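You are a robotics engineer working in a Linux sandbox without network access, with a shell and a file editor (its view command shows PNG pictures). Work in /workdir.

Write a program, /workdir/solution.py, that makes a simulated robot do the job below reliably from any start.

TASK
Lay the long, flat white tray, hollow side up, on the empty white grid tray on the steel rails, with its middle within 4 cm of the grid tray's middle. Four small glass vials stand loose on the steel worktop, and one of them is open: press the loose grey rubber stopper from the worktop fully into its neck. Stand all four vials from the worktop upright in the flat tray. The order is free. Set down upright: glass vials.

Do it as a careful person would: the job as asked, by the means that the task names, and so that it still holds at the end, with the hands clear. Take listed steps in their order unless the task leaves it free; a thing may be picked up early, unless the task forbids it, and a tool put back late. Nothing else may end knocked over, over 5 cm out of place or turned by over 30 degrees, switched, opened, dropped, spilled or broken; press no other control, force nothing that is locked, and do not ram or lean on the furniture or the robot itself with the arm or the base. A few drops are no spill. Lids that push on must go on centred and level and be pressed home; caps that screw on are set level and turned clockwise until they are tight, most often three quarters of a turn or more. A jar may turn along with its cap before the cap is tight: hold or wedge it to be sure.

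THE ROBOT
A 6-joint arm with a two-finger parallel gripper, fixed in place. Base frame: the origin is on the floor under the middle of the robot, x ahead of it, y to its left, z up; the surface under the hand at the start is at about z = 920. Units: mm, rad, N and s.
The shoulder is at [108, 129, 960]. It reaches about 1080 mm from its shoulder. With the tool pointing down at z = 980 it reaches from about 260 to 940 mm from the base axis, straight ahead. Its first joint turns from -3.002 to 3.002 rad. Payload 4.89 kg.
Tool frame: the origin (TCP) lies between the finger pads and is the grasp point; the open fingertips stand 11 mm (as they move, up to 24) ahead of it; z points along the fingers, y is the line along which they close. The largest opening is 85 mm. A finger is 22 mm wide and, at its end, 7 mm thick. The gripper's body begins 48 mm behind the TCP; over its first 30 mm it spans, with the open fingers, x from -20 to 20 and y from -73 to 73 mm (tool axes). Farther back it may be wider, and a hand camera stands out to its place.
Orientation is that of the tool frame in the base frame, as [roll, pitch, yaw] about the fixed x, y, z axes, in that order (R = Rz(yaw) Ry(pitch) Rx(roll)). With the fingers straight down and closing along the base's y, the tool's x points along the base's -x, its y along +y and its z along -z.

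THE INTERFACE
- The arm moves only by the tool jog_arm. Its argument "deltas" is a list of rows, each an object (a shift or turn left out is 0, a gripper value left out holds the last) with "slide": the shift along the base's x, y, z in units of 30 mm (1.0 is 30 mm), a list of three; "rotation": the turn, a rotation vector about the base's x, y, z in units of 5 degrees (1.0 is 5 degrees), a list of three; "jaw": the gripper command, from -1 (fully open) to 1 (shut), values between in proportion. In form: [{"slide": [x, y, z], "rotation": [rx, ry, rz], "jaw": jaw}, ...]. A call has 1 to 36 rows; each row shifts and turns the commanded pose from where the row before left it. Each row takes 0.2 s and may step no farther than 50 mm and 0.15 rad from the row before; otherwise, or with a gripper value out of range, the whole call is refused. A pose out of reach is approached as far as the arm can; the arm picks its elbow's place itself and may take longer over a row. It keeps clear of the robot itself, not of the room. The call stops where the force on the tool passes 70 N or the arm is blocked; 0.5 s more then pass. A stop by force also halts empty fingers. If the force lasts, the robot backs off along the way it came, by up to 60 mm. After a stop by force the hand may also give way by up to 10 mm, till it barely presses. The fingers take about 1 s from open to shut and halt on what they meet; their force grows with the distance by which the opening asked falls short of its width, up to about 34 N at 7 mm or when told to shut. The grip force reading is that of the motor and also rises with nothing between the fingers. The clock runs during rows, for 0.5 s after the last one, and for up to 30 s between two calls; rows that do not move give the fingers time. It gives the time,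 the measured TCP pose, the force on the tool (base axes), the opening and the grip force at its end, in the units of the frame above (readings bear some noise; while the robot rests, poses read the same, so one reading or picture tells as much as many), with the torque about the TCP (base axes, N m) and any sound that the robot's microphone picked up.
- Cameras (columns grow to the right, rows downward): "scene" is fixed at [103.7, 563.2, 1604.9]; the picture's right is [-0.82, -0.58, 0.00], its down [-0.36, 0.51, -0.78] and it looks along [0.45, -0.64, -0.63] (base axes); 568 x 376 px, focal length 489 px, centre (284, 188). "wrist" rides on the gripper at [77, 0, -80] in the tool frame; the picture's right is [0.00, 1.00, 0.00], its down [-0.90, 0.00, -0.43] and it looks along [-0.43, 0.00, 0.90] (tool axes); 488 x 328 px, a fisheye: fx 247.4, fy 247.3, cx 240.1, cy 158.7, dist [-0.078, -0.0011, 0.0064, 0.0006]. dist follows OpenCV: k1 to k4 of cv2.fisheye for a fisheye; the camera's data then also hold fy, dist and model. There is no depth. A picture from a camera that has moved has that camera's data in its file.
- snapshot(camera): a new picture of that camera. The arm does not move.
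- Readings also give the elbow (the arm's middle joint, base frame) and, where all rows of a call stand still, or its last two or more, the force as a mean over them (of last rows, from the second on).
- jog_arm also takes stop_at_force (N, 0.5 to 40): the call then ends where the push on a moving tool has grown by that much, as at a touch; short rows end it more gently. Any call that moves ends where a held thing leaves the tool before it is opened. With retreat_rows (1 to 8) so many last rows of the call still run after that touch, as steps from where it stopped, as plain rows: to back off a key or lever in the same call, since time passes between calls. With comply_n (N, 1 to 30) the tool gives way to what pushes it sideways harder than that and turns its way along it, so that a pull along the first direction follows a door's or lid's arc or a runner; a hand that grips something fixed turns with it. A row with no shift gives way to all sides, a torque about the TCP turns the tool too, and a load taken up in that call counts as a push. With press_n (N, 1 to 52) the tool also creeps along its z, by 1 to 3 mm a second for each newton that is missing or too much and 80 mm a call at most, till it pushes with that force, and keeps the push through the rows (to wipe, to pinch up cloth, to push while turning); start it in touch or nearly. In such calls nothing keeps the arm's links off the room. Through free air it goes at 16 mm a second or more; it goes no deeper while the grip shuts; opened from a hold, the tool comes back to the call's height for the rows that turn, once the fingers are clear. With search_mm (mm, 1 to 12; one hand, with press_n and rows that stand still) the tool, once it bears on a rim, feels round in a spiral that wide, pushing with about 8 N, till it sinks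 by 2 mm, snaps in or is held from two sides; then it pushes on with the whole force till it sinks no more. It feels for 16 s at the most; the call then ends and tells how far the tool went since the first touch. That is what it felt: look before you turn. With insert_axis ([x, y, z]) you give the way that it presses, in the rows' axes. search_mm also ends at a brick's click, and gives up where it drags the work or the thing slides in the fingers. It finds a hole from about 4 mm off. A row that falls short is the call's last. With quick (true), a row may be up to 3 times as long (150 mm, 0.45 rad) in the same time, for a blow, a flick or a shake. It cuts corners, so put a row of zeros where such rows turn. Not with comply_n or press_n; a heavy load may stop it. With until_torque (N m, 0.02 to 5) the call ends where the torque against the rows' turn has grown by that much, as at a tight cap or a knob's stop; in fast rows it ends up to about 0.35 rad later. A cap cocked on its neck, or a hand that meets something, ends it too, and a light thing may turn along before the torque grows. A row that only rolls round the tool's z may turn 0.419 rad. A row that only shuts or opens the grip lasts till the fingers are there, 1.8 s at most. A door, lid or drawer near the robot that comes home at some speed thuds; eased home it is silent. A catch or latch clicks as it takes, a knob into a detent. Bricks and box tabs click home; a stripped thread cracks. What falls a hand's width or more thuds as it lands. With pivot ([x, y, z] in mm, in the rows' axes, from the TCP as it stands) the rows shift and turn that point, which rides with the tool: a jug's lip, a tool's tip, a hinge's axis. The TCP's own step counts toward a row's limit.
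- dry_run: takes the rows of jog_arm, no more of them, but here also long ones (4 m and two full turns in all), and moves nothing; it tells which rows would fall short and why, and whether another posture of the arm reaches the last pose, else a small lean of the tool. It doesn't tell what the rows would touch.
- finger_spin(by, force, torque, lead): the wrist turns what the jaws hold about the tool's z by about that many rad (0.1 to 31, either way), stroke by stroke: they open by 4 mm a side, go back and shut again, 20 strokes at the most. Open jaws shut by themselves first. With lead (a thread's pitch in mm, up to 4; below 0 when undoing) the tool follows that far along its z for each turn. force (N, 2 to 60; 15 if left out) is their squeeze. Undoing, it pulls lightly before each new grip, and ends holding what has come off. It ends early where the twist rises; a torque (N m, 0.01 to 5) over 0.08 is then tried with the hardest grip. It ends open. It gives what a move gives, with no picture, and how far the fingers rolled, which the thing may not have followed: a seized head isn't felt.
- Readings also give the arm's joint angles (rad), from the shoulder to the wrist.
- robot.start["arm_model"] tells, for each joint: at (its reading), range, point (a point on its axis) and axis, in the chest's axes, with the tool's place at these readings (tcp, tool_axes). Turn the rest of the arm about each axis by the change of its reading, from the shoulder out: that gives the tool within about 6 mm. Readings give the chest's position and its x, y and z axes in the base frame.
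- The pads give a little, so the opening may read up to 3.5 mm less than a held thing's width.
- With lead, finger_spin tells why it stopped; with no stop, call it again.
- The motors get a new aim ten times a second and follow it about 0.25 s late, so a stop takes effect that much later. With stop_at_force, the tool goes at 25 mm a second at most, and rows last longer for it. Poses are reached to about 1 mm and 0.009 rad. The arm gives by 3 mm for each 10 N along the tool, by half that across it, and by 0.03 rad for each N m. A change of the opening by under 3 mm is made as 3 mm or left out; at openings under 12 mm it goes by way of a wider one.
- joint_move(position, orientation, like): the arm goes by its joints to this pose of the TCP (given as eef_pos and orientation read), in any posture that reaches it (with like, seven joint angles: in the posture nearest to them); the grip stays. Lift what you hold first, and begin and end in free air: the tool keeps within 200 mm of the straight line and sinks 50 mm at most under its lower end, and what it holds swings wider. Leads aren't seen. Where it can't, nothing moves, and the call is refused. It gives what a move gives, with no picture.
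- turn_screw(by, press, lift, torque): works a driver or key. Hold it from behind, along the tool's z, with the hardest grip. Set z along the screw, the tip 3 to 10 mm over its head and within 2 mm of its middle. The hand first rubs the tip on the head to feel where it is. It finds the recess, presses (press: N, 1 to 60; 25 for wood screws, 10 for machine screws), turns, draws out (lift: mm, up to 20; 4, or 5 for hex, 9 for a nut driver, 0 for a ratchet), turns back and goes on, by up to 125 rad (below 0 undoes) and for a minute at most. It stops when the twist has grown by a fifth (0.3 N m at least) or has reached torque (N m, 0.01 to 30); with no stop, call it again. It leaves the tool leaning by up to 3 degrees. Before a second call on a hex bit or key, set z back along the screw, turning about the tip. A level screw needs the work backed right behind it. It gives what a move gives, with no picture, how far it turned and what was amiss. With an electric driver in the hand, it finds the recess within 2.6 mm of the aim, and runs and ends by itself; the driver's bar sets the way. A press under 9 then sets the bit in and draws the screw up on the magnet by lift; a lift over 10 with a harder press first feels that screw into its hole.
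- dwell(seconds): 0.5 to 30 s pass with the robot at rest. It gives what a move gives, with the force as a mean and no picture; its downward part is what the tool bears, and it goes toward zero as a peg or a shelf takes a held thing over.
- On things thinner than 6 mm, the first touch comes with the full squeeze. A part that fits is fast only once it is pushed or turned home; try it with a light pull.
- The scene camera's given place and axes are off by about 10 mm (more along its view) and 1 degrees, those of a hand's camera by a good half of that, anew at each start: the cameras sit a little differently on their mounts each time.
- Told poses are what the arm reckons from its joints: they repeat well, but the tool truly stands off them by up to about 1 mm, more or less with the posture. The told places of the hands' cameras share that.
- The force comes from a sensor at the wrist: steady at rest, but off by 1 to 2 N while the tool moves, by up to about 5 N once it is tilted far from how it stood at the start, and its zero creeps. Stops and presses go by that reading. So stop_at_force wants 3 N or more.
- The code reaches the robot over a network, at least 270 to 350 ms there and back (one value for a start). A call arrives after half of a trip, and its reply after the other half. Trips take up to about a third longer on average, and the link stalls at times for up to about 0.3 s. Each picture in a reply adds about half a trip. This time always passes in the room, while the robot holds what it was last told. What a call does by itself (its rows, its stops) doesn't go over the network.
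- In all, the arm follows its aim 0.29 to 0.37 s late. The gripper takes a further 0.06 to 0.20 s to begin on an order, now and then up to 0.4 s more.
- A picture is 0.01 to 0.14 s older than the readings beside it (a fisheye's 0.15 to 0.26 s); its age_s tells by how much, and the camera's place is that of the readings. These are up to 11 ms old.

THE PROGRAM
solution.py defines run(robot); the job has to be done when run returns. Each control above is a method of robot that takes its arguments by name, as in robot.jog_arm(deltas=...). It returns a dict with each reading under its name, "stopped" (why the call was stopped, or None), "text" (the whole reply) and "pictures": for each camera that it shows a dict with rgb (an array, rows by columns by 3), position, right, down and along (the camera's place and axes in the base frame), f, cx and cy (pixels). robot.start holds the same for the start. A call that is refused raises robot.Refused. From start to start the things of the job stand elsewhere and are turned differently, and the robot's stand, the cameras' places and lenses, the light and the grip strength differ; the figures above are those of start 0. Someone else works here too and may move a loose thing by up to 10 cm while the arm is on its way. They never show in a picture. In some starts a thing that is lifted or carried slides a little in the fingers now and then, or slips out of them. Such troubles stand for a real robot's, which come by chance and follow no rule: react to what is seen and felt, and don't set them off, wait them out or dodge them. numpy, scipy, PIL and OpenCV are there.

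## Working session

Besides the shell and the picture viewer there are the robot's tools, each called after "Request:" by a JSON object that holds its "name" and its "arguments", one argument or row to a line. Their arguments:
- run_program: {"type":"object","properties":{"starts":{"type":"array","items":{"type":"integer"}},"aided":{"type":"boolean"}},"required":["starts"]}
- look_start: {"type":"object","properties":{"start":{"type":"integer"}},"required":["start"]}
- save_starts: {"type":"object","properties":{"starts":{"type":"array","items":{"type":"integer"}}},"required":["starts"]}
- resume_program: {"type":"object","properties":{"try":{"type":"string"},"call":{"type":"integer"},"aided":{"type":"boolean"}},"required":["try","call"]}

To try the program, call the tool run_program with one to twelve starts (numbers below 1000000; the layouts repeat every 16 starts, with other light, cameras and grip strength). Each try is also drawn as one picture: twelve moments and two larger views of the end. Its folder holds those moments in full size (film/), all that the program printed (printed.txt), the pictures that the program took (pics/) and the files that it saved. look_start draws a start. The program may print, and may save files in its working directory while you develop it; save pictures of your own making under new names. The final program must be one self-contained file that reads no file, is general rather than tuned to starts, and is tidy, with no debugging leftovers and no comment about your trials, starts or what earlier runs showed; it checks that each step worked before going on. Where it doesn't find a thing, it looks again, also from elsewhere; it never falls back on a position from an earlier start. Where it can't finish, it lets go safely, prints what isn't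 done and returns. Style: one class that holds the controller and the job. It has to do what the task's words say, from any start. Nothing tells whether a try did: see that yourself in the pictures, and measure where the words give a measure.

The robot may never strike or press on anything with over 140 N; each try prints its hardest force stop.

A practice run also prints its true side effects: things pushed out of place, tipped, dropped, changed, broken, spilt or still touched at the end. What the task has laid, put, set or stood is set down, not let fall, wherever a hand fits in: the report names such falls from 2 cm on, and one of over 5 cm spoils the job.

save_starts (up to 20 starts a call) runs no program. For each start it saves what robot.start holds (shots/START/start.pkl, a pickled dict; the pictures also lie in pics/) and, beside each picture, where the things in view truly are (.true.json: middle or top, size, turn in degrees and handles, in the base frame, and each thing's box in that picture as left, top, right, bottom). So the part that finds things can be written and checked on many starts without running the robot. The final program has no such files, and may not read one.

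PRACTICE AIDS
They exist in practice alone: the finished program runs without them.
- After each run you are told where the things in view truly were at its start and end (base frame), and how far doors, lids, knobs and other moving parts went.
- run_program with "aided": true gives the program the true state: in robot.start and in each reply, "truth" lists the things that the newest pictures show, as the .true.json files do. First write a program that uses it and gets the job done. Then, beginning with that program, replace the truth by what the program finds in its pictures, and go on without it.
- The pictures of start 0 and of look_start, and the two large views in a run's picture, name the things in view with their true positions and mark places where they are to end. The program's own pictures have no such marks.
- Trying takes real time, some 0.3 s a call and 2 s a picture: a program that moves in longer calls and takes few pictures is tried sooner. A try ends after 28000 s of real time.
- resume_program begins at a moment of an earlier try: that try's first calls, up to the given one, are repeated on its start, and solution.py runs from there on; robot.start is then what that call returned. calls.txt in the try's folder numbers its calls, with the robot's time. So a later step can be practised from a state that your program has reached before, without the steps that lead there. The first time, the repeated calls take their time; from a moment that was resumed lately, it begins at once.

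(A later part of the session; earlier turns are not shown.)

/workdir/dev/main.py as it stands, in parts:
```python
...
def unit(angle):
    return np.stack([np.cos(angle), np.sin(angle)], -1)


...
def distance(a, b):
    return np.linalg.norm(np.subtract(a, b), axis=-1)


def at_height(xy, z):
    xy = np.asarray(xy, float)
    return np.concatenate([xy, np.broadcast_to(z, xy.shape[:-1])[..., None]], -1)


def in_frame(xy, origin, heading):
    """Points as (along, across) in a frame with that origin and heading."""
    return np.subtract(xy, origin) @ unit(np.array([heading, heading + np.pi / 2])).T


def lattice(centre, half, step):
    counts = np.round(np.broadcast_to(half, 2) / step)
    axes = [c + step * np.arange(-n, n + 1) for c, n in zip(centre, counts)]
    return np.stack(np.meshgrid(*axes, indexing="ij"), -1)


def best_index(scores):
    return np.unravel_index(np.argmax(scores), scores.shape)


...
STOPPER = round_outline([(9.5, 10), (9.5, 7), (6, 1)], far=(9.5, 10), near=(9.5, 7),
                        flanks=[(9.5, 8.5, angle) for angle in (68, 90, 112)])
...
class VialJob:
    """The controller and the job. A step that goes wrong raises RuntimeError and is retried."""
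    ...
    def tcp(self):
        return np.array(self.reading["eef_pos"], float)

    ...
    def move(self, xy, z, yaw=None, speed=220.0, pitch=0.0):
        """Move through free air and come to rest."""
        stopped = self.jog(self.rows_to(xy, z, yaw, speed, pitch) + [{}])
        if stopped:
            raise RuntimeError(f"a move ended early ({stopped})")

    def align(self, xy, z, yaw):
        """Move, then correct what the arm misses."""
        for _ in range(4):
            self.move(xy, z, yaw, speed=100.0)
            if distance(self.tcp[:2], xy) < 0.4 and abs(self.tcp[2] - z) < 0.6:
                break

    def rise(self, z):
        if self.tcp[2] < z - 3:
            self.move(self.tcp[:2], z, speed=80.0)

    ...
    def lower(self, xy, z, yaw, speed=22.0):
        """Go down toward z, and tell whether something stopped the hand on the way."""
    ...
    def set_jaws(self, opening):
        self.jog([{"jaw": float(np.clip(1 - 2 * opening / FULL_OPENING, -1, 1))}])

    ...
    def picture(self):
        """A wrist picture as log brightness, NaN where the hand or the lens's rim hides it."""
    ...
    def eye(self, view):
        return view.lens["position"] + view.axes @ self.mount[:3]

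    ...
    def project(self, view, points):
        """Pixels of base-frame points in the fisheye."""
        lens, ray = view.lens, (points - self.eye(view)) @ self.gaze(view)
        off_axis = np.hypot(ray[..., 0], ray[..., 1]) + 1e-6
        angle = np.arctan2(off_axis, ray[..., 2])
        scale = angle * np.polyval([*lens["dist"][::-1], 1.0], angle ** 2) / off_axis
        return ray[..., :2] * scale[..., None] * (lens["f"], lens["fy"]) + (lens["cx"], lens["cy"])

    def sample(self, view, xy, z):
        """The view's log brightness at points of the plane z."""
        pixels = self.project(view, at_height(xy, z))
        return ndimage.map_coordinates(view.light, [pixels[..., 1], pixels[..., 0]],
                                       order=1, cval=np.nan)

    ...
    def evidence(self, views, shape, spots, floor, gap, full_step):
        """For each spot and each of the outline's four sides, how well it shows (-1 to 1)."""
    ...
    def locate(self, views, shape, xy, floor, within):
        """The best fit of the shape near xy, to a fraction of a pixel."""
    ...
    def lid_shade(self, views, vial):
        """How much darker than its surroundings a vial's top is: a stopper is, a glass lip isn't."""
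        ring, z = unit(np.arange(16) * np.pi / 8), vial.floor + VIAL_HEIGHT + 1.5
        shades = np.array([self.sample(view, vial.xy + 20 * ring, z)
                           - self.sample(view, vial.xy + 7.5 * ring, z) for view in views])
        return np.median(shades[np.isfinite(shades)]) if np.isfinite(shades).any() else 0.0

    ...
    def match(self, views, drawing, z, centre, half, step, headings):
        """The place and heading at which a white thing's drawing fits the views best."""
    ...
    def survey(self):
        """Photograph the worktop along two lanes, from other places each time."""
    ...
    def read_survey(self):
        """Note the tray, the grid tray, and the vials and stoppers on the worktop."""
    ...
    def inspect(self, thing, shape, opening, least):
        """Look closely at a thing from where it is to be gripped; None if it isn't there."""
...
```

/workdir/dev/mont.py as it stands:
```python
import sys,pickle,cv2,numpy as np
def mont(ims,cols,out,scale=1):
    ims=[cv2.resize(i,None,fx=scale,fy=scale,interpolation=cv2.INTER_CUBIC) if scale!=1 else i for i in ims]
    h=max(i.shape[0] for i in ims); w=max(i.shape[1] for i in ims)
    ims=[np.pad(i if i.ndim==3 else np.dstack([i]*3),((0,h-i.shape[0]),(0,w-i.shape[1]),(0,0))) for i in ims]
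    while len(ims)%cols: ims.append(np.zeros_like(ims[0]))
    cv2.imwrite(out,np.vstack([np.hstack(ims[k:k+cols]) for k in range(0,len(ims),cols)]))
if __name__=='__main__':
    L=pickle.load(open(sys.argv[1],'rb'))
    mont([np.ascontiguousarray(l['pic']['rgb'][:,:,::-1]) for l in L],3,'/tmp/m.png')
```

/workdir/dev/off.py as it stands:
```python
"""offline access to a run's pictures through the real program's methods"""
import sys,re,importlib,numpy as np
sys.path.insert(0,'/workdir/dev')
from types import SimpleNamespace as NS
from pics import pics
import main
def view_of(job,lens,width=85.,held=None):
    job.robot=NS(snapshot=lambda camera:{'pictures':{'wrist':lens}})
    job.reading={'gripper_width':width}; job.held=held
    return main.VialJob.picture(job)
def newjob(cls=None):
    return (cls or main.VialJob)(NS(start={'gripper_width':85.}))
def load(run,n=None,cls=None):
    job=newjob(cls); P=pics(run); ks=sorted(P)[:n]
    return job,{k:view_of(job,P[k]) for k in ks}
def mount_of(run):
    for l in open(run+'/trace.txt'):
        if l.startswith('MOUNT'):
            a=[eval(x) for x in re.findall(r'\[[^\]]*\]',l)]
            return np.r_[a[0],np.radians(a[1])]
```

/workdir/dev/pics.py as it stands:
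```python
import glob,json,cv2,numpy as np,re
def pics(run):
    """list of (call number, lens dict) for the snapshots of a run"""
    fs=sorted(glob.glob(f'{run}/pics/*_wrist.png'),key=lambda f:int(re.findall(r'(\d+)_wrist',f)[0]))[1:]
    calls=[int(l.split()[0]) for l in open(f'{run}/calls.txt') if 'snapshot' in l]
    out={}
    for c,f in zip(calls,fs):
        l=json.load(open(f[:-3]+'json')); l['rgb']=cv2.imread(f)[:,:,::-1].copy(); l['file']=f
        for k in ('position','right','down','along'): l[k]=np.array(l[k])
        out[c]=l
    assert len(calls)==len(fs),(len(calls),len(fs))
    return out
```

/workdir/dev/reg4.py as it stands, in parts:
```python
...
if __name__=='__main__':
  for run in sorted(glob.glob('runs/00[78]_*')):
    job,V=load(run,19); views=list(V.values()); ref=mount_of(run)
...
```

View /tmp/m.png

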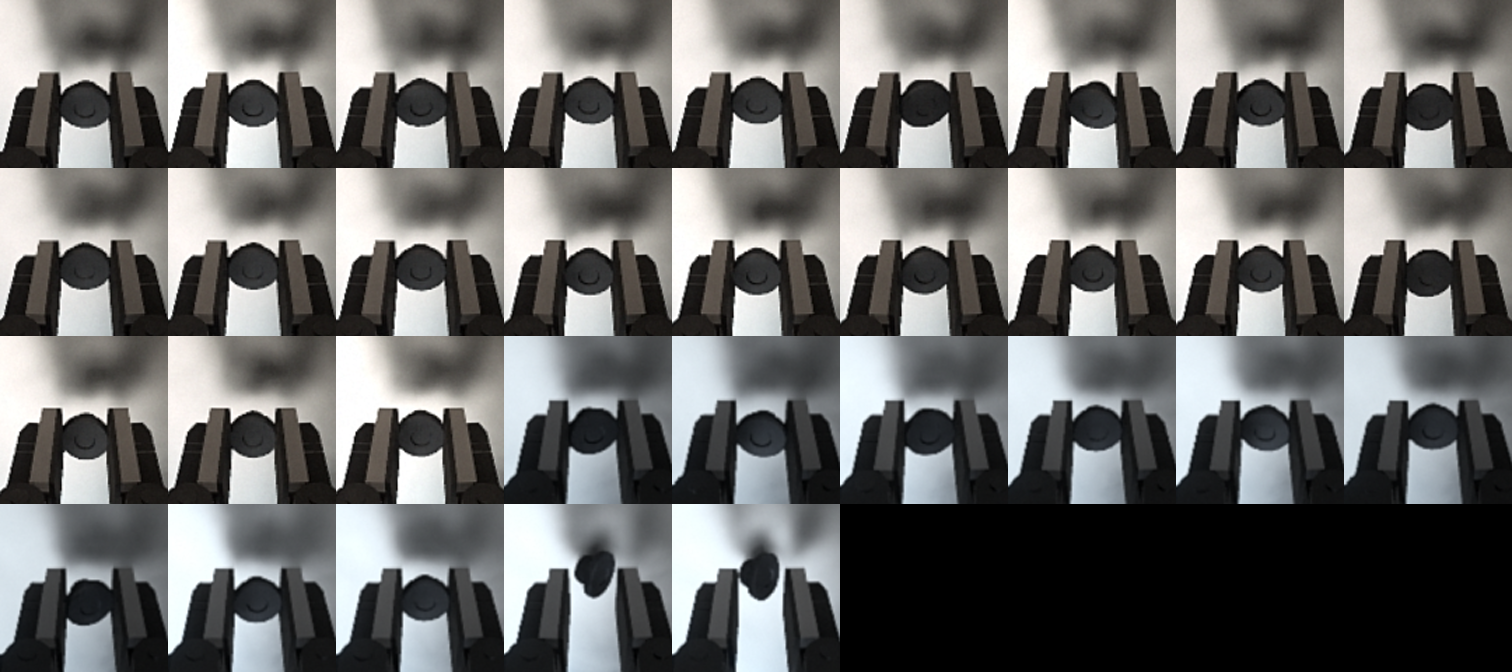

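```bash
cd /workdir && rm -f /tmp/m.png; python3 -c "
import sys,glob,cv2; sys.path.insert(0,'dev')
from mont import mont
from pics import pics
P=pics('runs/011_start17'); ks=sorted(P)[-14:]; print(ks)
mont([P[k]['rgb'][120:250,180:300,::-1] for k in ks],7,'/tmp/m.png',1.7)"
cat > dev/exp_stop.py <<'E'

def run(robot):
    j = VialJob(robot)
    j.survey()
    st = j.stoppers[0]
    log = open("exp.txt", "w", buffering=1)
    plan = [(3.0, mode, off) for rep in range(2) for mode in ("step", "fast") for off in (0, 1.0, -1.0, 2.0, -2.0)]
    for n, (tip, mode, off) in enumerate(plan):
        if not j.inspect(st, STOPPER, 32.0, 0.45):
            print("lost", file=log)
            return
        yaw = st.yaw
        xy = st.xy + off * unit(yaw + np.pi / 2)
        j.set_jaws(32.0)
        j.align(xy, 960, yaw)
        j.align(xy, 943.7 + tip, yaw)
        v = j.picture()
        cv2.imwrite(f"held{n:02d}a.png", v.lens["rgb"][160:260, 190:290, ::-1])
        z1 = j.tcp[2]; o = in_frame(j.tcp[:2], st.xy, yaw)
        if mode == "step":
            for w in (25.5, 22.3, 19.1, 15.9, 12.7):
                j.set_jaws(w)
        else:
            j.set_jaws(12.7)
        r = j.reading
        s = f"{n} tip {tip} {mode} off {np.round(o,1)} z {z1:.1f} -> z {j.tcp[2]:.1f} w {j.opening} g {r['grip_force']} {(r['stopped'] or '')[18:50]}"
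        z2 = j.tcp[2]
        try:
            j.move(xy, z2 + 12, yaw, speed=50)
        except RuntimeError as e:
            s += str(e)[:20]
        v = j.picture()
        cv2.imwrite(f"held{n:02d}b.png", v.lens["rgb"][160:260, 190:290, ::-1])
        s += f" | up w {j.opening} g {j.reading['grip_force']}"
        lost = j.opening < 15
        j.lower(xy, z2 - 6, yaw, speed=15)
        s += f" | down dz {j.tcp[2] - z2:.1f} w {j.opening}"
        print(s, file=log)
        j.set_jaws(32)
        j.rise(1030)
        if lost:
            return
E
cat dev/main.py dev/exp_stop.py dev/trace.py > solution.py
```

```text
[131, 140, 150, 159, 172, 181, 191, 200, 210, 219, 232, 241, 248, 257]
```

View /tmp/m.png

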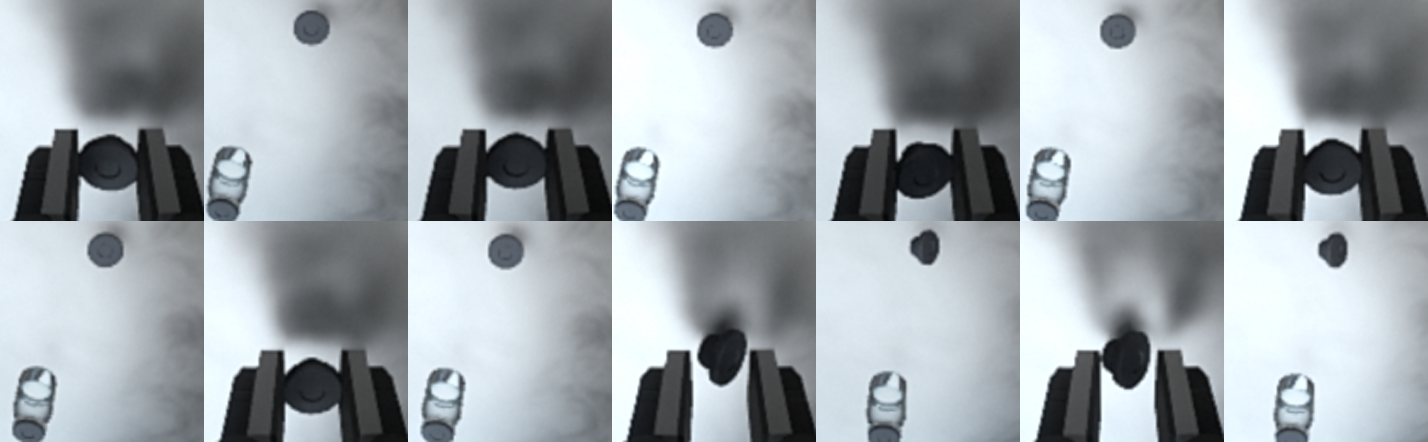

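Request:
{"name": "run_program", "arguments": {
  "starts": [21,17]
}}

```text
start 21: the program ran to its end; ended at 770 s after 443 calls; force stops 0; side effects: none; picture: runs/012_start21/film.png
truly, at the start (base frame, mm): flat white tray middle [523.0, 2.0, 929.0], turned -18.0 degrees; central grid tray top top [916.0, -176.0, 948.0], turned -90.0 degrees; glass vial middle [722.0, 433.0, 944.0], turned -52.0 degrees; flat tray well top [523.0, 2.0, 925.0], turned -18.0 degrees; stoppered vial middle [650.0, -301.0, 944.0], turned -90.0 degrees; stoppered vial middle [530.0, -311.0, 944.0], turned -90.0 degrees; stoppered vial middle [630.0, 309.0, 944.0], turned -90.0 degrees; rubber stopper middle [530.0, -311.0, 966.0], turned -90.0 degrees; rubber stopper middle [650.0, -301.0, 966.0], turned -90.0 degrees; rubber stopper middle [520.0, 150.0, 925.0], turned -90.0 degrees
truly, at the end (base frame, mm): flat white tray middle [523.0, 2.0, 929.0], turned -18.0 degrees; central grid tray top top [916.0, -176.0, 948.0], turned -90.0 degrees; glass vial middle [722.0, 433.0, 944.0], turned -52.0 degrees; flat tray well top [523.0, 2.0, 925.0], turned -18.0 degrees; stoppered vial middle [650.0, -301.0, 944.0], turned -90.0 degrees; stoppered vial middle [530.0, -311.0, 944.0], turned -90.0 degrees; stoppered vial middle [630.0, 309.0, 944.0], turned -90.0 degrees; rubber stopper middle [515.0, 161.0, 925.0], turned -69.0 degrees; rubber stopper middle [630.0, 309.0, 966.0], turned -90.0 degrees; lane stop peg middle [820.0, 305.0, 928.0], slid to 0.0 (shut 0.0, open 25.0)
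truly, parts that move: lane stop peg slides from 0 (shut) to 25 (open) mm: 0 at the start, 0 to 0 on the way, 0 at the end; infeed switch turns from 0 (shut) to 60 (open) degrees: 0 at the start, 0 to 0 on the way, 0 at the end; main switch turns from 0 (shut) to 60 (open) degrees: 60 at the start, 60 to 60 on the way, 60 at the end; outfeed switch turns from 0 (shut) to 60 (open) degrees: 0 at the start, 0 to 0 on the way, 0 at the end; turntable switch turns from 0 (shut) to 60 (open) degrees: 0 at the start, 0 to 0 on the way, 0 at the end; fill button slides from 0 (shut) to 4 (open) mm: -0 at the start, -0 to -0 on the way, -0 at the end; doser plunger slides from 0 (shut) to 20 (open) mm: -0 at the start, -0 to -0 on the way, -0 at the end; digital scale tare button slides from 0 (shut) to 2 (open) mm: -0 at the start, -0 to -0 on the way, -0 at the end

start 17: the program ran to its end; ended at 758 s after 472 calls; force stops 0; side effects: none; picture: runs/012_start17/film.png
truly, at the start (base frame, mm): flat white tray middle [450.0, -304.0, 929.0], turned 153.0 degrees; central grid tray top top [816.0, -176.0, 948.0], turned -90.0 degrees; glass vial middle [420.0, -92.0, 944.0], turned 95.0 degrees; flat tray well top [450.0, -304.0, 925.0], turned 153.0 degrees; stoppered vial middle [550.0, -444.0, 944.0], turned -90.0 degrees; stoppered vial middle [430.0, -454.0, 944.0], turned -90.0 degrees; stoppered vial middle [530.0, 166.0, 944.0], turned -90.0 degrees; rubber stopper middle [530.0, 166.0, 966.0], turned -90.0 degrees; rubber stopper middle [420.0, 150.0, 925.0], turned -90.0 degrees; lane stop peg middle [720.0, 305.0, 928.0], slid to 0.0 (shut 0.0, open 25.0)
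truly, at the end (base frame, mm): flat white tray middle [450.0, -304.0, 929.0], turned 153.0 degrees; central grid tray top top [816.0, -176.0, 948.0], turned -90.0 degrees; glass vial middle [420.0, -92.0, 944.0], turned 95.0 degrees; flat tray well top [450.0, -304.0, 925.0], turned 153.0 degrees; stoppered vial middle [550.0, -444.0, 944.0], turned -90.0 degrees; stoppered vial middle [430.0, -454.0, 944.0], turned -90.0 degrees; stoppered vial middle [530.0, 166.0, 944.0], turned -90.0 degrees; rubber stopper middle [436.0, 130.0, 925.0], turned -101.0 degrees; rubber stopper middle [530.0, 166.0, 966.0], turned -90.0 degrees; lane stop peg middle [720.0, 305.0, 928.0], slid to 0.0 (shut 0.0, open 25.0)
truly, parts that move: lane stop peg slides from 0 (shut) to 25 (open) mm: 0 at the start, 0 to 0 on the way, 0 at the end; digital scale tare button slides from 0 (shut) to 2 (open) mm: -0 at the start, -0 to -0 on the way, -0 at the end; doser plunger slides from 0 (shut) to 20 (open) mm: -0 at the start, -0 to -0 on the way, -0 at the end; infeed switch turns from 0 (shut) to 60 (open) degrees: 0 at the start, 0 to 0 on the way, 0 at the end; main switch turns from 0 (shut) to 60 (open) degrees: 60 at the start, 60 to 60 on the way, 60 at the end; outfeed switch turns from 0 (shut) to 60 (open) degrees: 0 at the start, 0 to 0 on the way, 0 at the end; fill button slides from 0 (shut) to 4 (open) mm: -0 at the start, -0 to -0 on the way, -0 at the end; turntable switch turns from 0 (shut) to 60 (open) degrees: 0 at the start, 0 to 0 on the way, 0 at the end
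```

```bash
cd /workdir && for s in 21 17; do cut -c1-130 runs/012_start$s/exp.txt; done; python3 -c "
import sys,glob,cv2,numpy as np; sys.path.insert(0,'dev')
from mont import mont
g=lambda i: np.uint8(255*(i/255.)**0.6)
mont([g(cv2.imread(f)) for s in (21,17) for f in sorted(glob.glob(f'runs/012_start{s}/held*b.png'))],10,'/tmp/m2.png',1.5)"
```

```text
0 tip 3.0 step off [ 0.3 -0. ] z 946.7 -> z 946.3 w 18.0 g 23.3  | up w 18.0 g 21.3 | down dz -0.1 w 18.0
1 tip 3.0 step off [-0.2  1.3] z 947.0 -> z 947.2 w 18.0 g 21.9  | up w 18.0 g 21.8 | down dz 0.0 w 18.0
2 tip 3.0 step off [-0.1 -1.2] z 946.7 -> z 946.6 w 17.6 g 22.4  | up w 17.6 g 22.4 | down dz 0.2 w 17.6
3 tip 3.0 step off [-0.3  2.2] z 946.3 -> z 946.6 w 17.6 g 23.1  | up w 17.6 g 23.8 | down dz 0.0 w 17.6
4 tip 3.0 step off [-0.4 -1.9] z 947.0 -> z 946.2 w 17.6 g 22.7  | up w 17.6 g 22.2 | down dz -0.1 w 17.6
5 tip 3.0 fast off [-0.5 -0.2] z 946.7 -> z 946.5 w 18.0 g 22.9  | up w 18.0 g 22.1 | down dz -0.5 w 18.0
6 tip 3.0 fast off [-0.2  0.8] z 947.0 -> z 947.0 w 17.6 g 23.9  | up w 17.6 g 22.8 | down dz 0.1 w 17.6
7 tip 3.0 fast off [ 0.2 -1. ] z 947.0 -> z 947.0 w 17.6 g 22.3  | up w 17.6 g 22.2 | down dz -0.8 w 17.6
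8 tip 3.0 fast off [0.3 1.9] z 946.2 -> z 946.4 w 17.6 g 25.6  | up w 17.6 g 25.3 | down dz -0.1 w 17.6
9 tip 3.0 fast off [-0.2 -2.2] z 947.2 -> z 947.3 w 17.6 g 22.7  | up w 17.6 g 23.4 | down dz -0.1 w 17.6
10 tip 3.0 step off [-0.3 -0.1] z 946.3 -> z 946.4 w 17.2 g 21.0  | up w 17.2 g 21.2 | down dz 0.1 w 17.2
11 tip 3.0 step off [-0.1  1. ] z 946.7 -> z 946.8 w 17.2 g 24.3  | up w 17.2 g 23.6 | down dz 0.0 w 17.2
12 tip 3.0 step off [ 0.1 -1.3] z 946.5 -> z 946.6 w 17.2 g 23.5  | up w 17.2 g 23.8 | down dz -0.2 w 17.2
13 tip 3.0 step off [0.  2.1] z 946.8 -> z 946.8 w 17.2 g 21.5  | up w 17.2 g 21.0 | down dz 0.0 w 17.2
14 tip 3.0 step off [ 0.1 -2.4] z 946.9 -> z 946.9 w 17.2 g 23.6  | up w 17.2 g 24.1 | down dz -0.5 w 17.2
15 tip 3.0 fast off [ 0.4 -0.2] z 947.0 -> z 946.9 w 17.2 g 22.7  | up w 17.2 g 22.2 | down dz -0.3 w 17.2
16 tip 3.0 fast off [-0.2  1.4] z 946.7 -> z 946.7 w 17.2 g 22.6  | up w 17.2 g 22.7 | down dz 0.1 w 17.2
17 tip 3.0 fast off [ 0.3 -1.2] z 946.5 -> z 946.6 w 17.2 g 23.3  | up w 17.2 g 22.9 | down dz -0.3 w 17.2
18 tip 3.0 fast off [0.1 1.9] z 946.7 -> z 946.7 w 17.6 g 25.9  | up w 17.6 g 26.3 | down dz 0.0 w 17.6
19 tip 3.0 fast off [-0.2 -2. ] z 947.2 -> z 947.1 w 17.6 g 22.6  | up w 17.6 g 22.7 | down dz -0.4 w 17.6
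0 tip 3.0 step off [ 0. -0.] z 947.0 -> z 947.1 w 17.6 g 17.0  | up w 17.6 g 17.4 | down dz 0.1 w 17.6
1 tip 3.0 step off [0.2 0.9] z 946.9 -> z 946.9 w 17.6 g 19.2  | up w 17.6 g 18.8 | down dz -0.3 w 17.6
2 tip 3.0 step off [ 0.3 -1.1] z 946.4 -> z 946.5 w 17.6 g 17.8  | up w 17.6 g 17.5 | down dz 0.0 w 17.6
3 tip 3.0 step off [-0.1  1.5] z 945.9 -> z 946.1 w 17.1 g 16.8  | up w 17.1 g 17.2 | down dz -0.2 w 17.1
4 tip 3.0 step off [-0.4 -2. ] z 946.6 -> z 946.8 w 17.6 g 17.3  | up w 17.6 g 17.9 | down dz 0.2 w 17.6
5 tip 3.0 fast off [-0.1  0.3] z 946.5 -> z 946.5 w 17.6 g 17.8  | up w 17.6 g 18.3 | down dz -0.4 w 17.6
6 tip 3.0 fast off [0.8 0.9] z 945.9 -> z 946.0 w 17.1 g 20.3  | up w 17.1 g 20.0 | down dz -0.1 w 17.6
7 tip 3.0 fast off [ 0.1 -0.8] z 946.4 -> z 946.6 w 17.6 g 17.1  | up w 17.6 g 16.7 | down dz 0.1 w 17.6
8 tip 3.0 fast off [-0.3  2.4] z 946.5 -> z 946.8 w 17.6 g 17.9  | up w 17.6 g 18.0 | down dz 0.0 w 17.6
9 tip 3.0 fast off [-0.6 -1.9] z 946.6 -> z 946.6 w 17.1 g 18.4  | up w 17.1 g 18.3 | down dz 0.3 w 17.1
10 tip 3.0 step off [-0.4  0.8] z 946.2 -> z 946.6 w 17.1 g 17.9  | up w 17.1 g 18.5 | down dz 0.0 w 17.1
11 tip 3.0 step off [-0.7  0.6] z 946.7 -> z 946.6 w 17.6 g 17.3  | up w 17.6 g 16.9 | down dz 0.2 w 17.6
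12 tip 3.0 step off [-0.1 -1.2] z 946.8 -> z 946.8 w 17.1 g 17.5  | up w 17.1 g 17.5 | down dz 0.1 w 17.1
13 tip 3.0 step off [-0.8  1.9] z 947.2 -> z 947.2 w 17.6 g 17.7  | up w 17.6 g 17.8 | down dz 0.0 w 17.6
14 tip 3.0 step off [ 0.  -1.6] z 947.1 -> z 947.2 w 17.6 g 16.6  | up w 17.6 g 16.1 | down dz 0.1 w 17.6
15 tip 3.0 fast off [-0.1 -0.3] z 947.3 -> z 947.3 w 17.6 g 17.8  | up w 17.6 g 18.2 | down dz -0.1 w 17.6
16 tip 3.0 fast off [-0.3  0.6] z 945.7 -> z 945.8 w 17.9 g 18.4  | up w 17.9 g 18.1 | down dz -0.1 w 17.9
17 tip 3.0 fast off [-0.4 -1.1] z 946.2 -> z 946.2 w 17.9 g 18.1  | up w 17.9 g 18.6 | down dz 0.1 w 17.9
18 tip 3.0 fast off [0.4 2.3] z 947.1 -> z 947.2 w 17.9 g 17.9  | up w 17.9 g 18.0 | down dz 0.0 w 17.9
19 tip 3.0 fast off [ 0.4 -2. ] z 947.2 -> z 947.3 w 17.6 g 17.4  | up w 17.6 g 16.8 | down dz 0.0 w 17.6
```

View /tmp/m2.png

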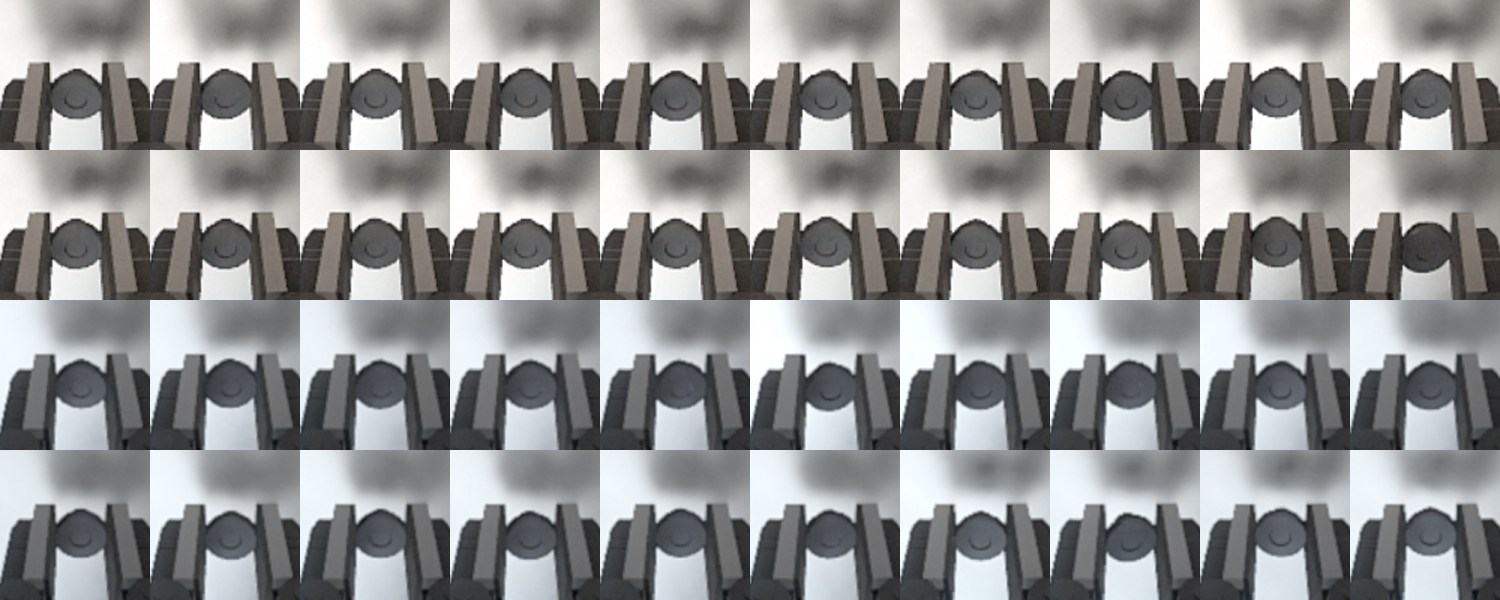

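```bash
cd /workdir
cat > dev/bias.py <<'E'
from off import *
from main import *
np.set_printoptions(suppress=True,precision=2)
for run in ('runs/012_start17','runs/012_start21'):
    job=newjob(); P=pics(run); job.mount=mount_of(run)
    T=open(run+'/trace.txt').read().splitlines()
    pose={}; last=None
    for l in T:
        m=re.match(r'  #(\d+) t\d+ (\[.*?\]) att(\[.*?\]).* w([\d.]+) ',l)
        if m: last=(np.array(eval(m[2])),np.radians(eval(m[3])[0]),float(m[4]))
        m=re.match(r'  #(\d+) picture',l)
        if m: pose[int(m[1])]=last
    ks=sorted(P)[19:]; rows=[]
    for a,b,c in zip(ks[0::3],ks[1::3],ks[2::3]):
        va=view_of(job,P[a]); xa=job.locate([va],STOPPER,pose[a][0][:2],920.,10).xy
        vb=view_of(job,P[b],32.); vb.light=vb.whole; xb=job.locate([vb],STOPPER,xa,920.,3).xy
        vc=view_of(job,P[c],18.); vc.light=vc.whole; tcp,yaw,w=pose[c]; foot=tcp[2]-(pose[b][0][2]-920)
        sp=lattice(tcp[:2],4,0.1); ev=job.evidence([vc],STOPPER,sp,foot,1.2,0.4)[...,:2].sum(-1)
        xc=sp[best_index(ndimage.uniform_filter(ev,5))]
        rows.append(np.r_[in_frame(xb,xa,yaw),in_frame(xc,tcp[:2],yaw),in_frame(xb,pose[b][0][:2],yaw)[0]])
    rows=np.array(rows); print(run,'near-far (along,across), held-tcp (along,across), along before'); print(rows[:5]); print(rows.mean(0),rows.std(0))
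E
python3 dev/bias.py
```

```text
runs/012_start17 near-far (along,across), held-tcp (along,across), along before
[[-1.31  0.38  0.7  -0.72 -1.32]
 [-1.02  0.34  0.21 -0.83 -1.27]
 [-1.43  0.48  0.42 -0.74 -1.57]
 [-1.52  0.36 -0.16 -0.65 -1.32]
 [-1.22  0.11  0.28 -0.76 -0.79]]
[-1.17  0.48  0.47 -0.77 -1.06] [0.25 0.23 0.5  0.17 0.42]
runs/012_start21 near-far (along,across), held-tcp (along,across), along before
[[-0.77  0.67  0.35  0.61 -1.01]
 [-0.79  0.63  0.5   0.87 -0.57]
 [-1.21  0.7  -0.03  0.94 -1.13]
 [-0.99 -0.12 -0.49  1.55 -0.75]
 [-1.06  0.96  1.22  0.91 -0.73]]
[-1.15  0.56  0.42  1.   -1.1 ] [0.24 0.3  0.68 0.23 0.36]
```

```bash
cd /workdir && rm -f /tmp/m.png; cat > dev/ov.py <<'E'
from off import *
from main import *
from mont import mont
ims=[]
def overlay(job,v,xy,foot,secs,S=8,half=34):
    c=job.project(v,at_height(xy,foot+6)); x0,y0=np.int32(c)-half
    im=np.uint8(255*(v.lens['rgb'][y0:y0+2*half,x0:x0+2*half,::-1]/255.)**0.6)
    im=cv2.resize(im,None,fx=S,fy=S,interpolation=cv2.INTER_CUBIC)
    for (r,h),col in zip(secs,[(0,0,255),(0,255,0),(255,0,0),(0,255,255)]):
        p=(job.project(v,at_height(xy+r*unit(np.arange(48)*np.pi/24),foot+h))-(x0,y0)+0.5)*S-0.5
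        for q in p: cv2.circle(im,tuple(np.int32(np.round(q))),1,col,-1)
    return im
if __name__=='__main__':
  for run in ('runs/012_start17','runs/012_start21'):
    job=newjob(); P=pics(run); job.mount=mount_of(run)
    pose={}
    for l in open(run+'/trace.txt'):
        m=re.match(r'  #(\d+) t\d+ (\[.*?\]) att(\[.*?\]).* w([\d.]+) ',l)
        if m: last=(np.array(eval(m[2])),np.radians(eval(m[3])[0]),float(m[4]))
        m=re.match(r'  #(\d+) picture',l)
        if m: pose[int(m[1])]=last
    a,b,c=sorted(P)[19:22]
    va=view_of(job,P[a]); xa=job.locate([va],STOPPER,pose[a][0][:2],920.,10).xy
    secs=[(9.5,10),(9.5,7),(6,0)]
    ims+=[overlay(job,va,xa,920.,secs,S=14,half=17),overlay(job,view_of(job,P[b]),xa,920.,secs,S=7),overlay(job,view_of(job,P[c]),xa+pose[c][0][:2]-pose[b][0][:2],920+pose[c][0][2]-pose[b][0][2],secs,S=7)]
  mont(ims,3,'/tmp/m.png')
E
python3 dev/ov.py
```

```text
(no output)
```

View /tmp/m.png

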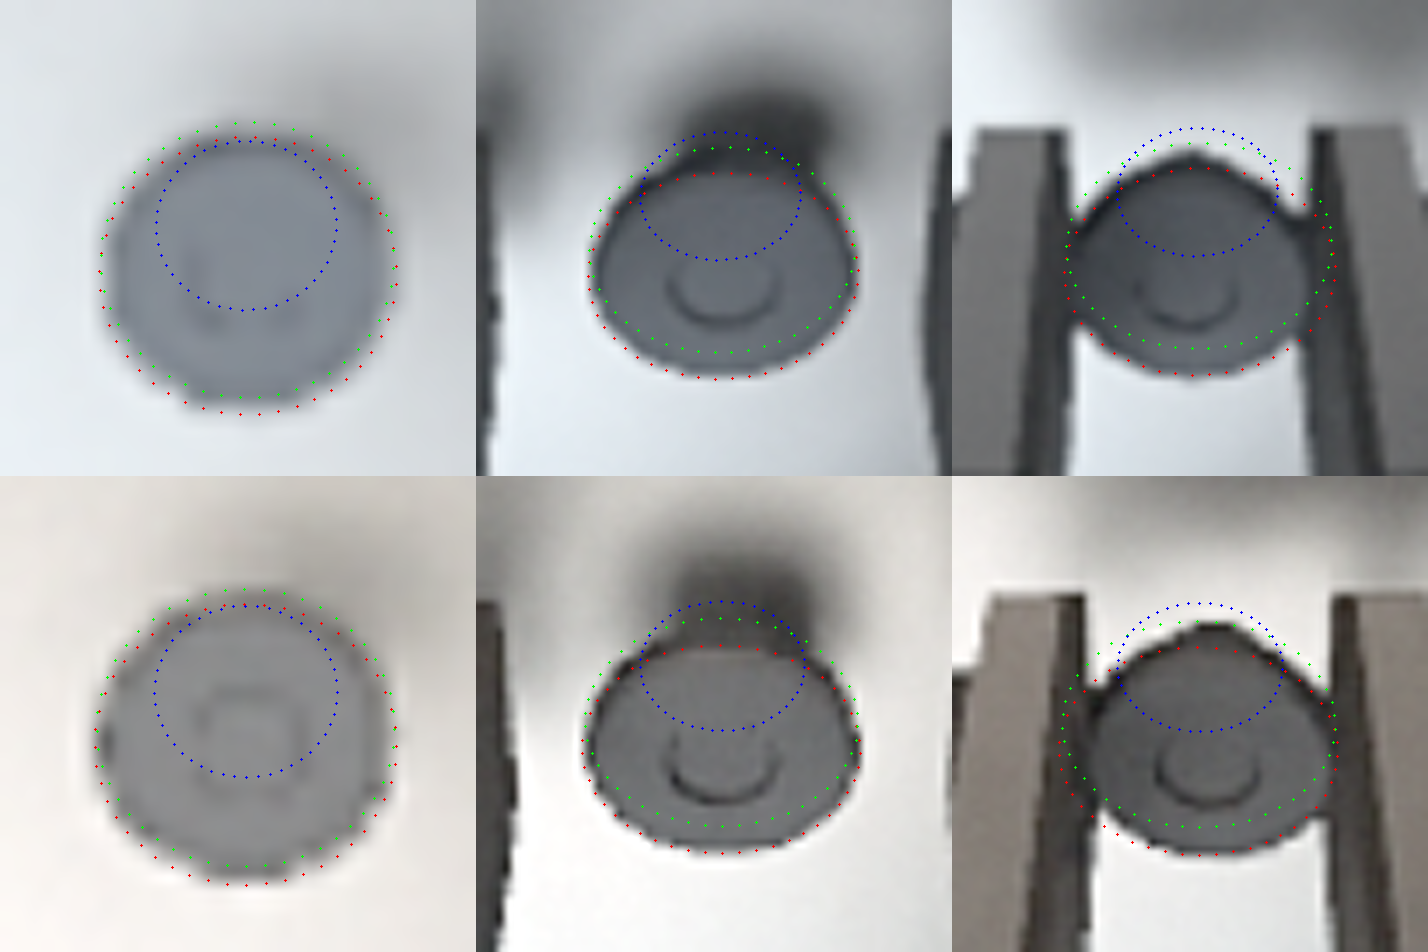

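```bash
cd /workdir && rm -f /tmp/m.png; cat > dev/lids.py <<'E'
from off import *
from main import *
from mont import mont
import glob
OPEN={0:None,17:(420,-92),18:(623,445),20:(449,350),21:(722,433),22:(591,605),23:(681,-90),24:(605,301),25:(574,26),3:(545.6,286.2)}
def close_views(run):
    """(vial xy, [picture numbers]) for each inspect of a vial"""
    out=[];ks=[]
    for l in open(run+'/trace.txt'):
        m=re.match(r'  #(\d+) picture',l)
        if m: ks.append(int(m[1]))
        elif l.startswith('inspect -> {') and 'shade' in l:
            xy=np.array(eval(re.search(r'xy=(\[.*?\])',l)[1])); out.append((xy,ks[-2:] if len(ks)<=2 else ks[-1:])); ks=[]
        elif not l.startswith('  #'): ks=[]
    return out
if __name__=='__main__':
  ims=[]
  for run in sorted(glob.glob('runs/00[78]_*')):
    m=mount_of(run)
    if m is None: continue
    job=newjob(); job.mount=m; P=pics(run); n=0; seen=[]
    for xy,ks in close_views(run):
        for k in ks:
            if n>=10: break
            v=view_of(job,P[k]); c=np.int32(job.project(v,at_height(xy,945.)))
            im=cv2.resize(P[k]['rgb'][c[1]-32:c[1]+32,c[0]-28:c[0]+28,::-1],None,fx=2.5,fy=2.5,interpolation=cv2.INTER_CUBIC)
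            cv2.putText(im,f"{run[14:]} {job.lid_shade([v],NS(xy=xy,floor=920.)):.2f}",(2,12),0,0.45,(0,0,255)); ims.append(im); n+=1
    ims+=[np.zeros_like(ims[0])]*(10-n)
  mont(ims,10,'/tmp/m.png')
E
python3 dev/lids.py
```

```text
(no output)
```

View /tmp/m.png

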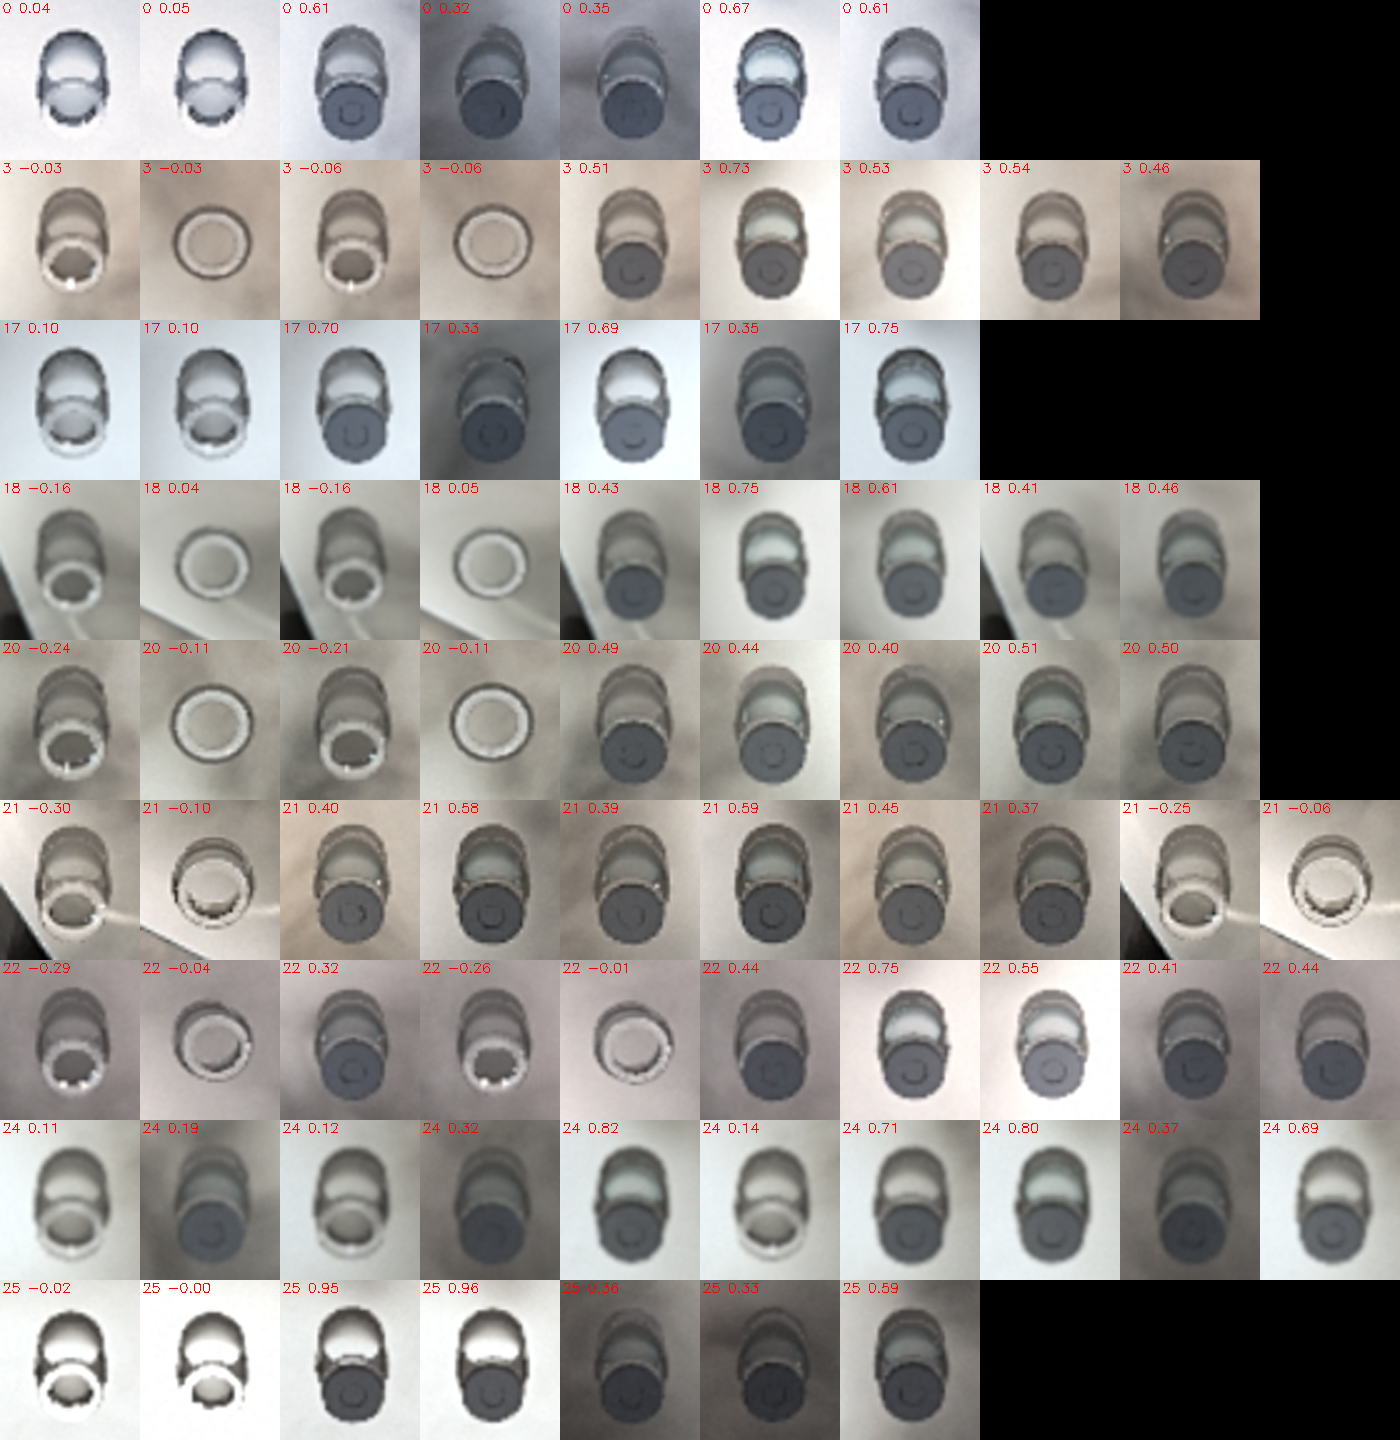

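```bash
cd /workdir && rm -f /tmp/m.png; cat > dev/lids2.py <<'E'
from lids import *
np.set_printoptions(suppress=True,precision=2,linewidth=200)
def feats(job,v,xy):
    ring=unit(np.arange(16)*np.pi/8); z=920+50.
    out=job.sample(v,xy+20*ring,z); lid=job.sample(v,xy+np.concatenate([r*ring for r in (2,5,7.3)]),z)
    if not np.isfinite(lid).all() or np.isfinite(out).sum()<8: return None
    lo,md,hi=np.percentile(lid,[10,50,90])
    return np.nanmedian(out)-hi,hi-lo
import matplotlib; matplotlib.use('Agg'); import matplotlib.pyplot as plt
fig,ax=plt.subplots(1,2,figsize=(13,6))
for run in sorted(glob.glob('runs/00[78]_*')+['runs/010_start23']):
    m=mount_of(run)
    if m is None: continue
    job=newjob(); job.mount=m; P=pics(run); cv=close_views(run)
    for xy,ks in cv[:14]:
        for k in ks:
            v=view_of(job,P[k]); f=feats(job,v,xy)
            if f: ax[0].plot(*f,'ro' if job.lid_shade([v],NS(xy=xy,floor=920.))<0.17 else 'bo')
    ks=sorted(P)[:12] if '010' not in run else sorted(P)[7:19]
    job.views=[view_of(job,P[k]) for k in ks]; job.read_survey()
    op=min([v for v in job.vials[:4]],key=lambda v:v.shade)
    for v in job.vials:
        F=np.array([f for w in job.views if distance(job.eye(w)[:2],v.xy)<230 for f in [feats(job,w,v.xy)] if f])
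        if len(F): ax[1].plot(*np.median(F,0),'ro' if v is op else 'bo' if v.score>0.45 else 'gx')
fig.savefig('/tmp/m.png')
E
python3 dev/lids2.py
```

```text
Traceback (most recent call last):
  File "/workdir/dev/lids2.py", line 9, in <module>
    import matplotlib; matplotlib.use('Agg'); import matplotlib.pyplot as plt
    ^^^^^^^^^^^^^^^^^
ModuleNotFoundError: No module named 'matplotlib'
```

View /tmp/m.png

```text
The path /tmp/m.png does not exist. Please provide a valid path.
```

```bash
cd /workdir && python3 - <<'E'
s=open('dev/lids2.py').read()
s=s.replace("import matplotlib; matplotlib.use('Agg'); import matplotlib.pyplot as plt\nfig,ax=plt.subplots(1,2,figsize=(13,6))","""canvas=np.full((500,1400,3),255,np.uint8)
class Ax:
    def __init__(s,o):
        s.o=o
        for x in np.arange(-0.8,1.01,0.2): cv2.line(canvas,s.p(x,0),s.p(x,0.9),(200,200,200)); cv2.putText(canvas,f'{x:.1f}',s.p(x,-0.05),0,0.4,(0,0,0))
        for y in np.arange(0,0.91,0.1): cv2.line(canvas,s.p(-0.8,y),s.p(1,y),(200,200,200))
    def p(s,x,y): return (int(s.o+(x+0.85)*350),int(465-y*500))
    def plot(s,x,y,c): cv2.circle(canvas,s.p(x,y),3,{'r':(0,0,255),'b':(255,0,0),'g':(0,160,0)}[c[0]],-1)
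ax=[Ax(0),Ax(700)]""").replace("fig.savefig('/tmp/m.png')","cv2.imwrite('/tmp/m.png',canvas)")
open('dev/lids2.py','w').write(s)
E
python3 dev/lids2.py
```

```text
(no output)
```

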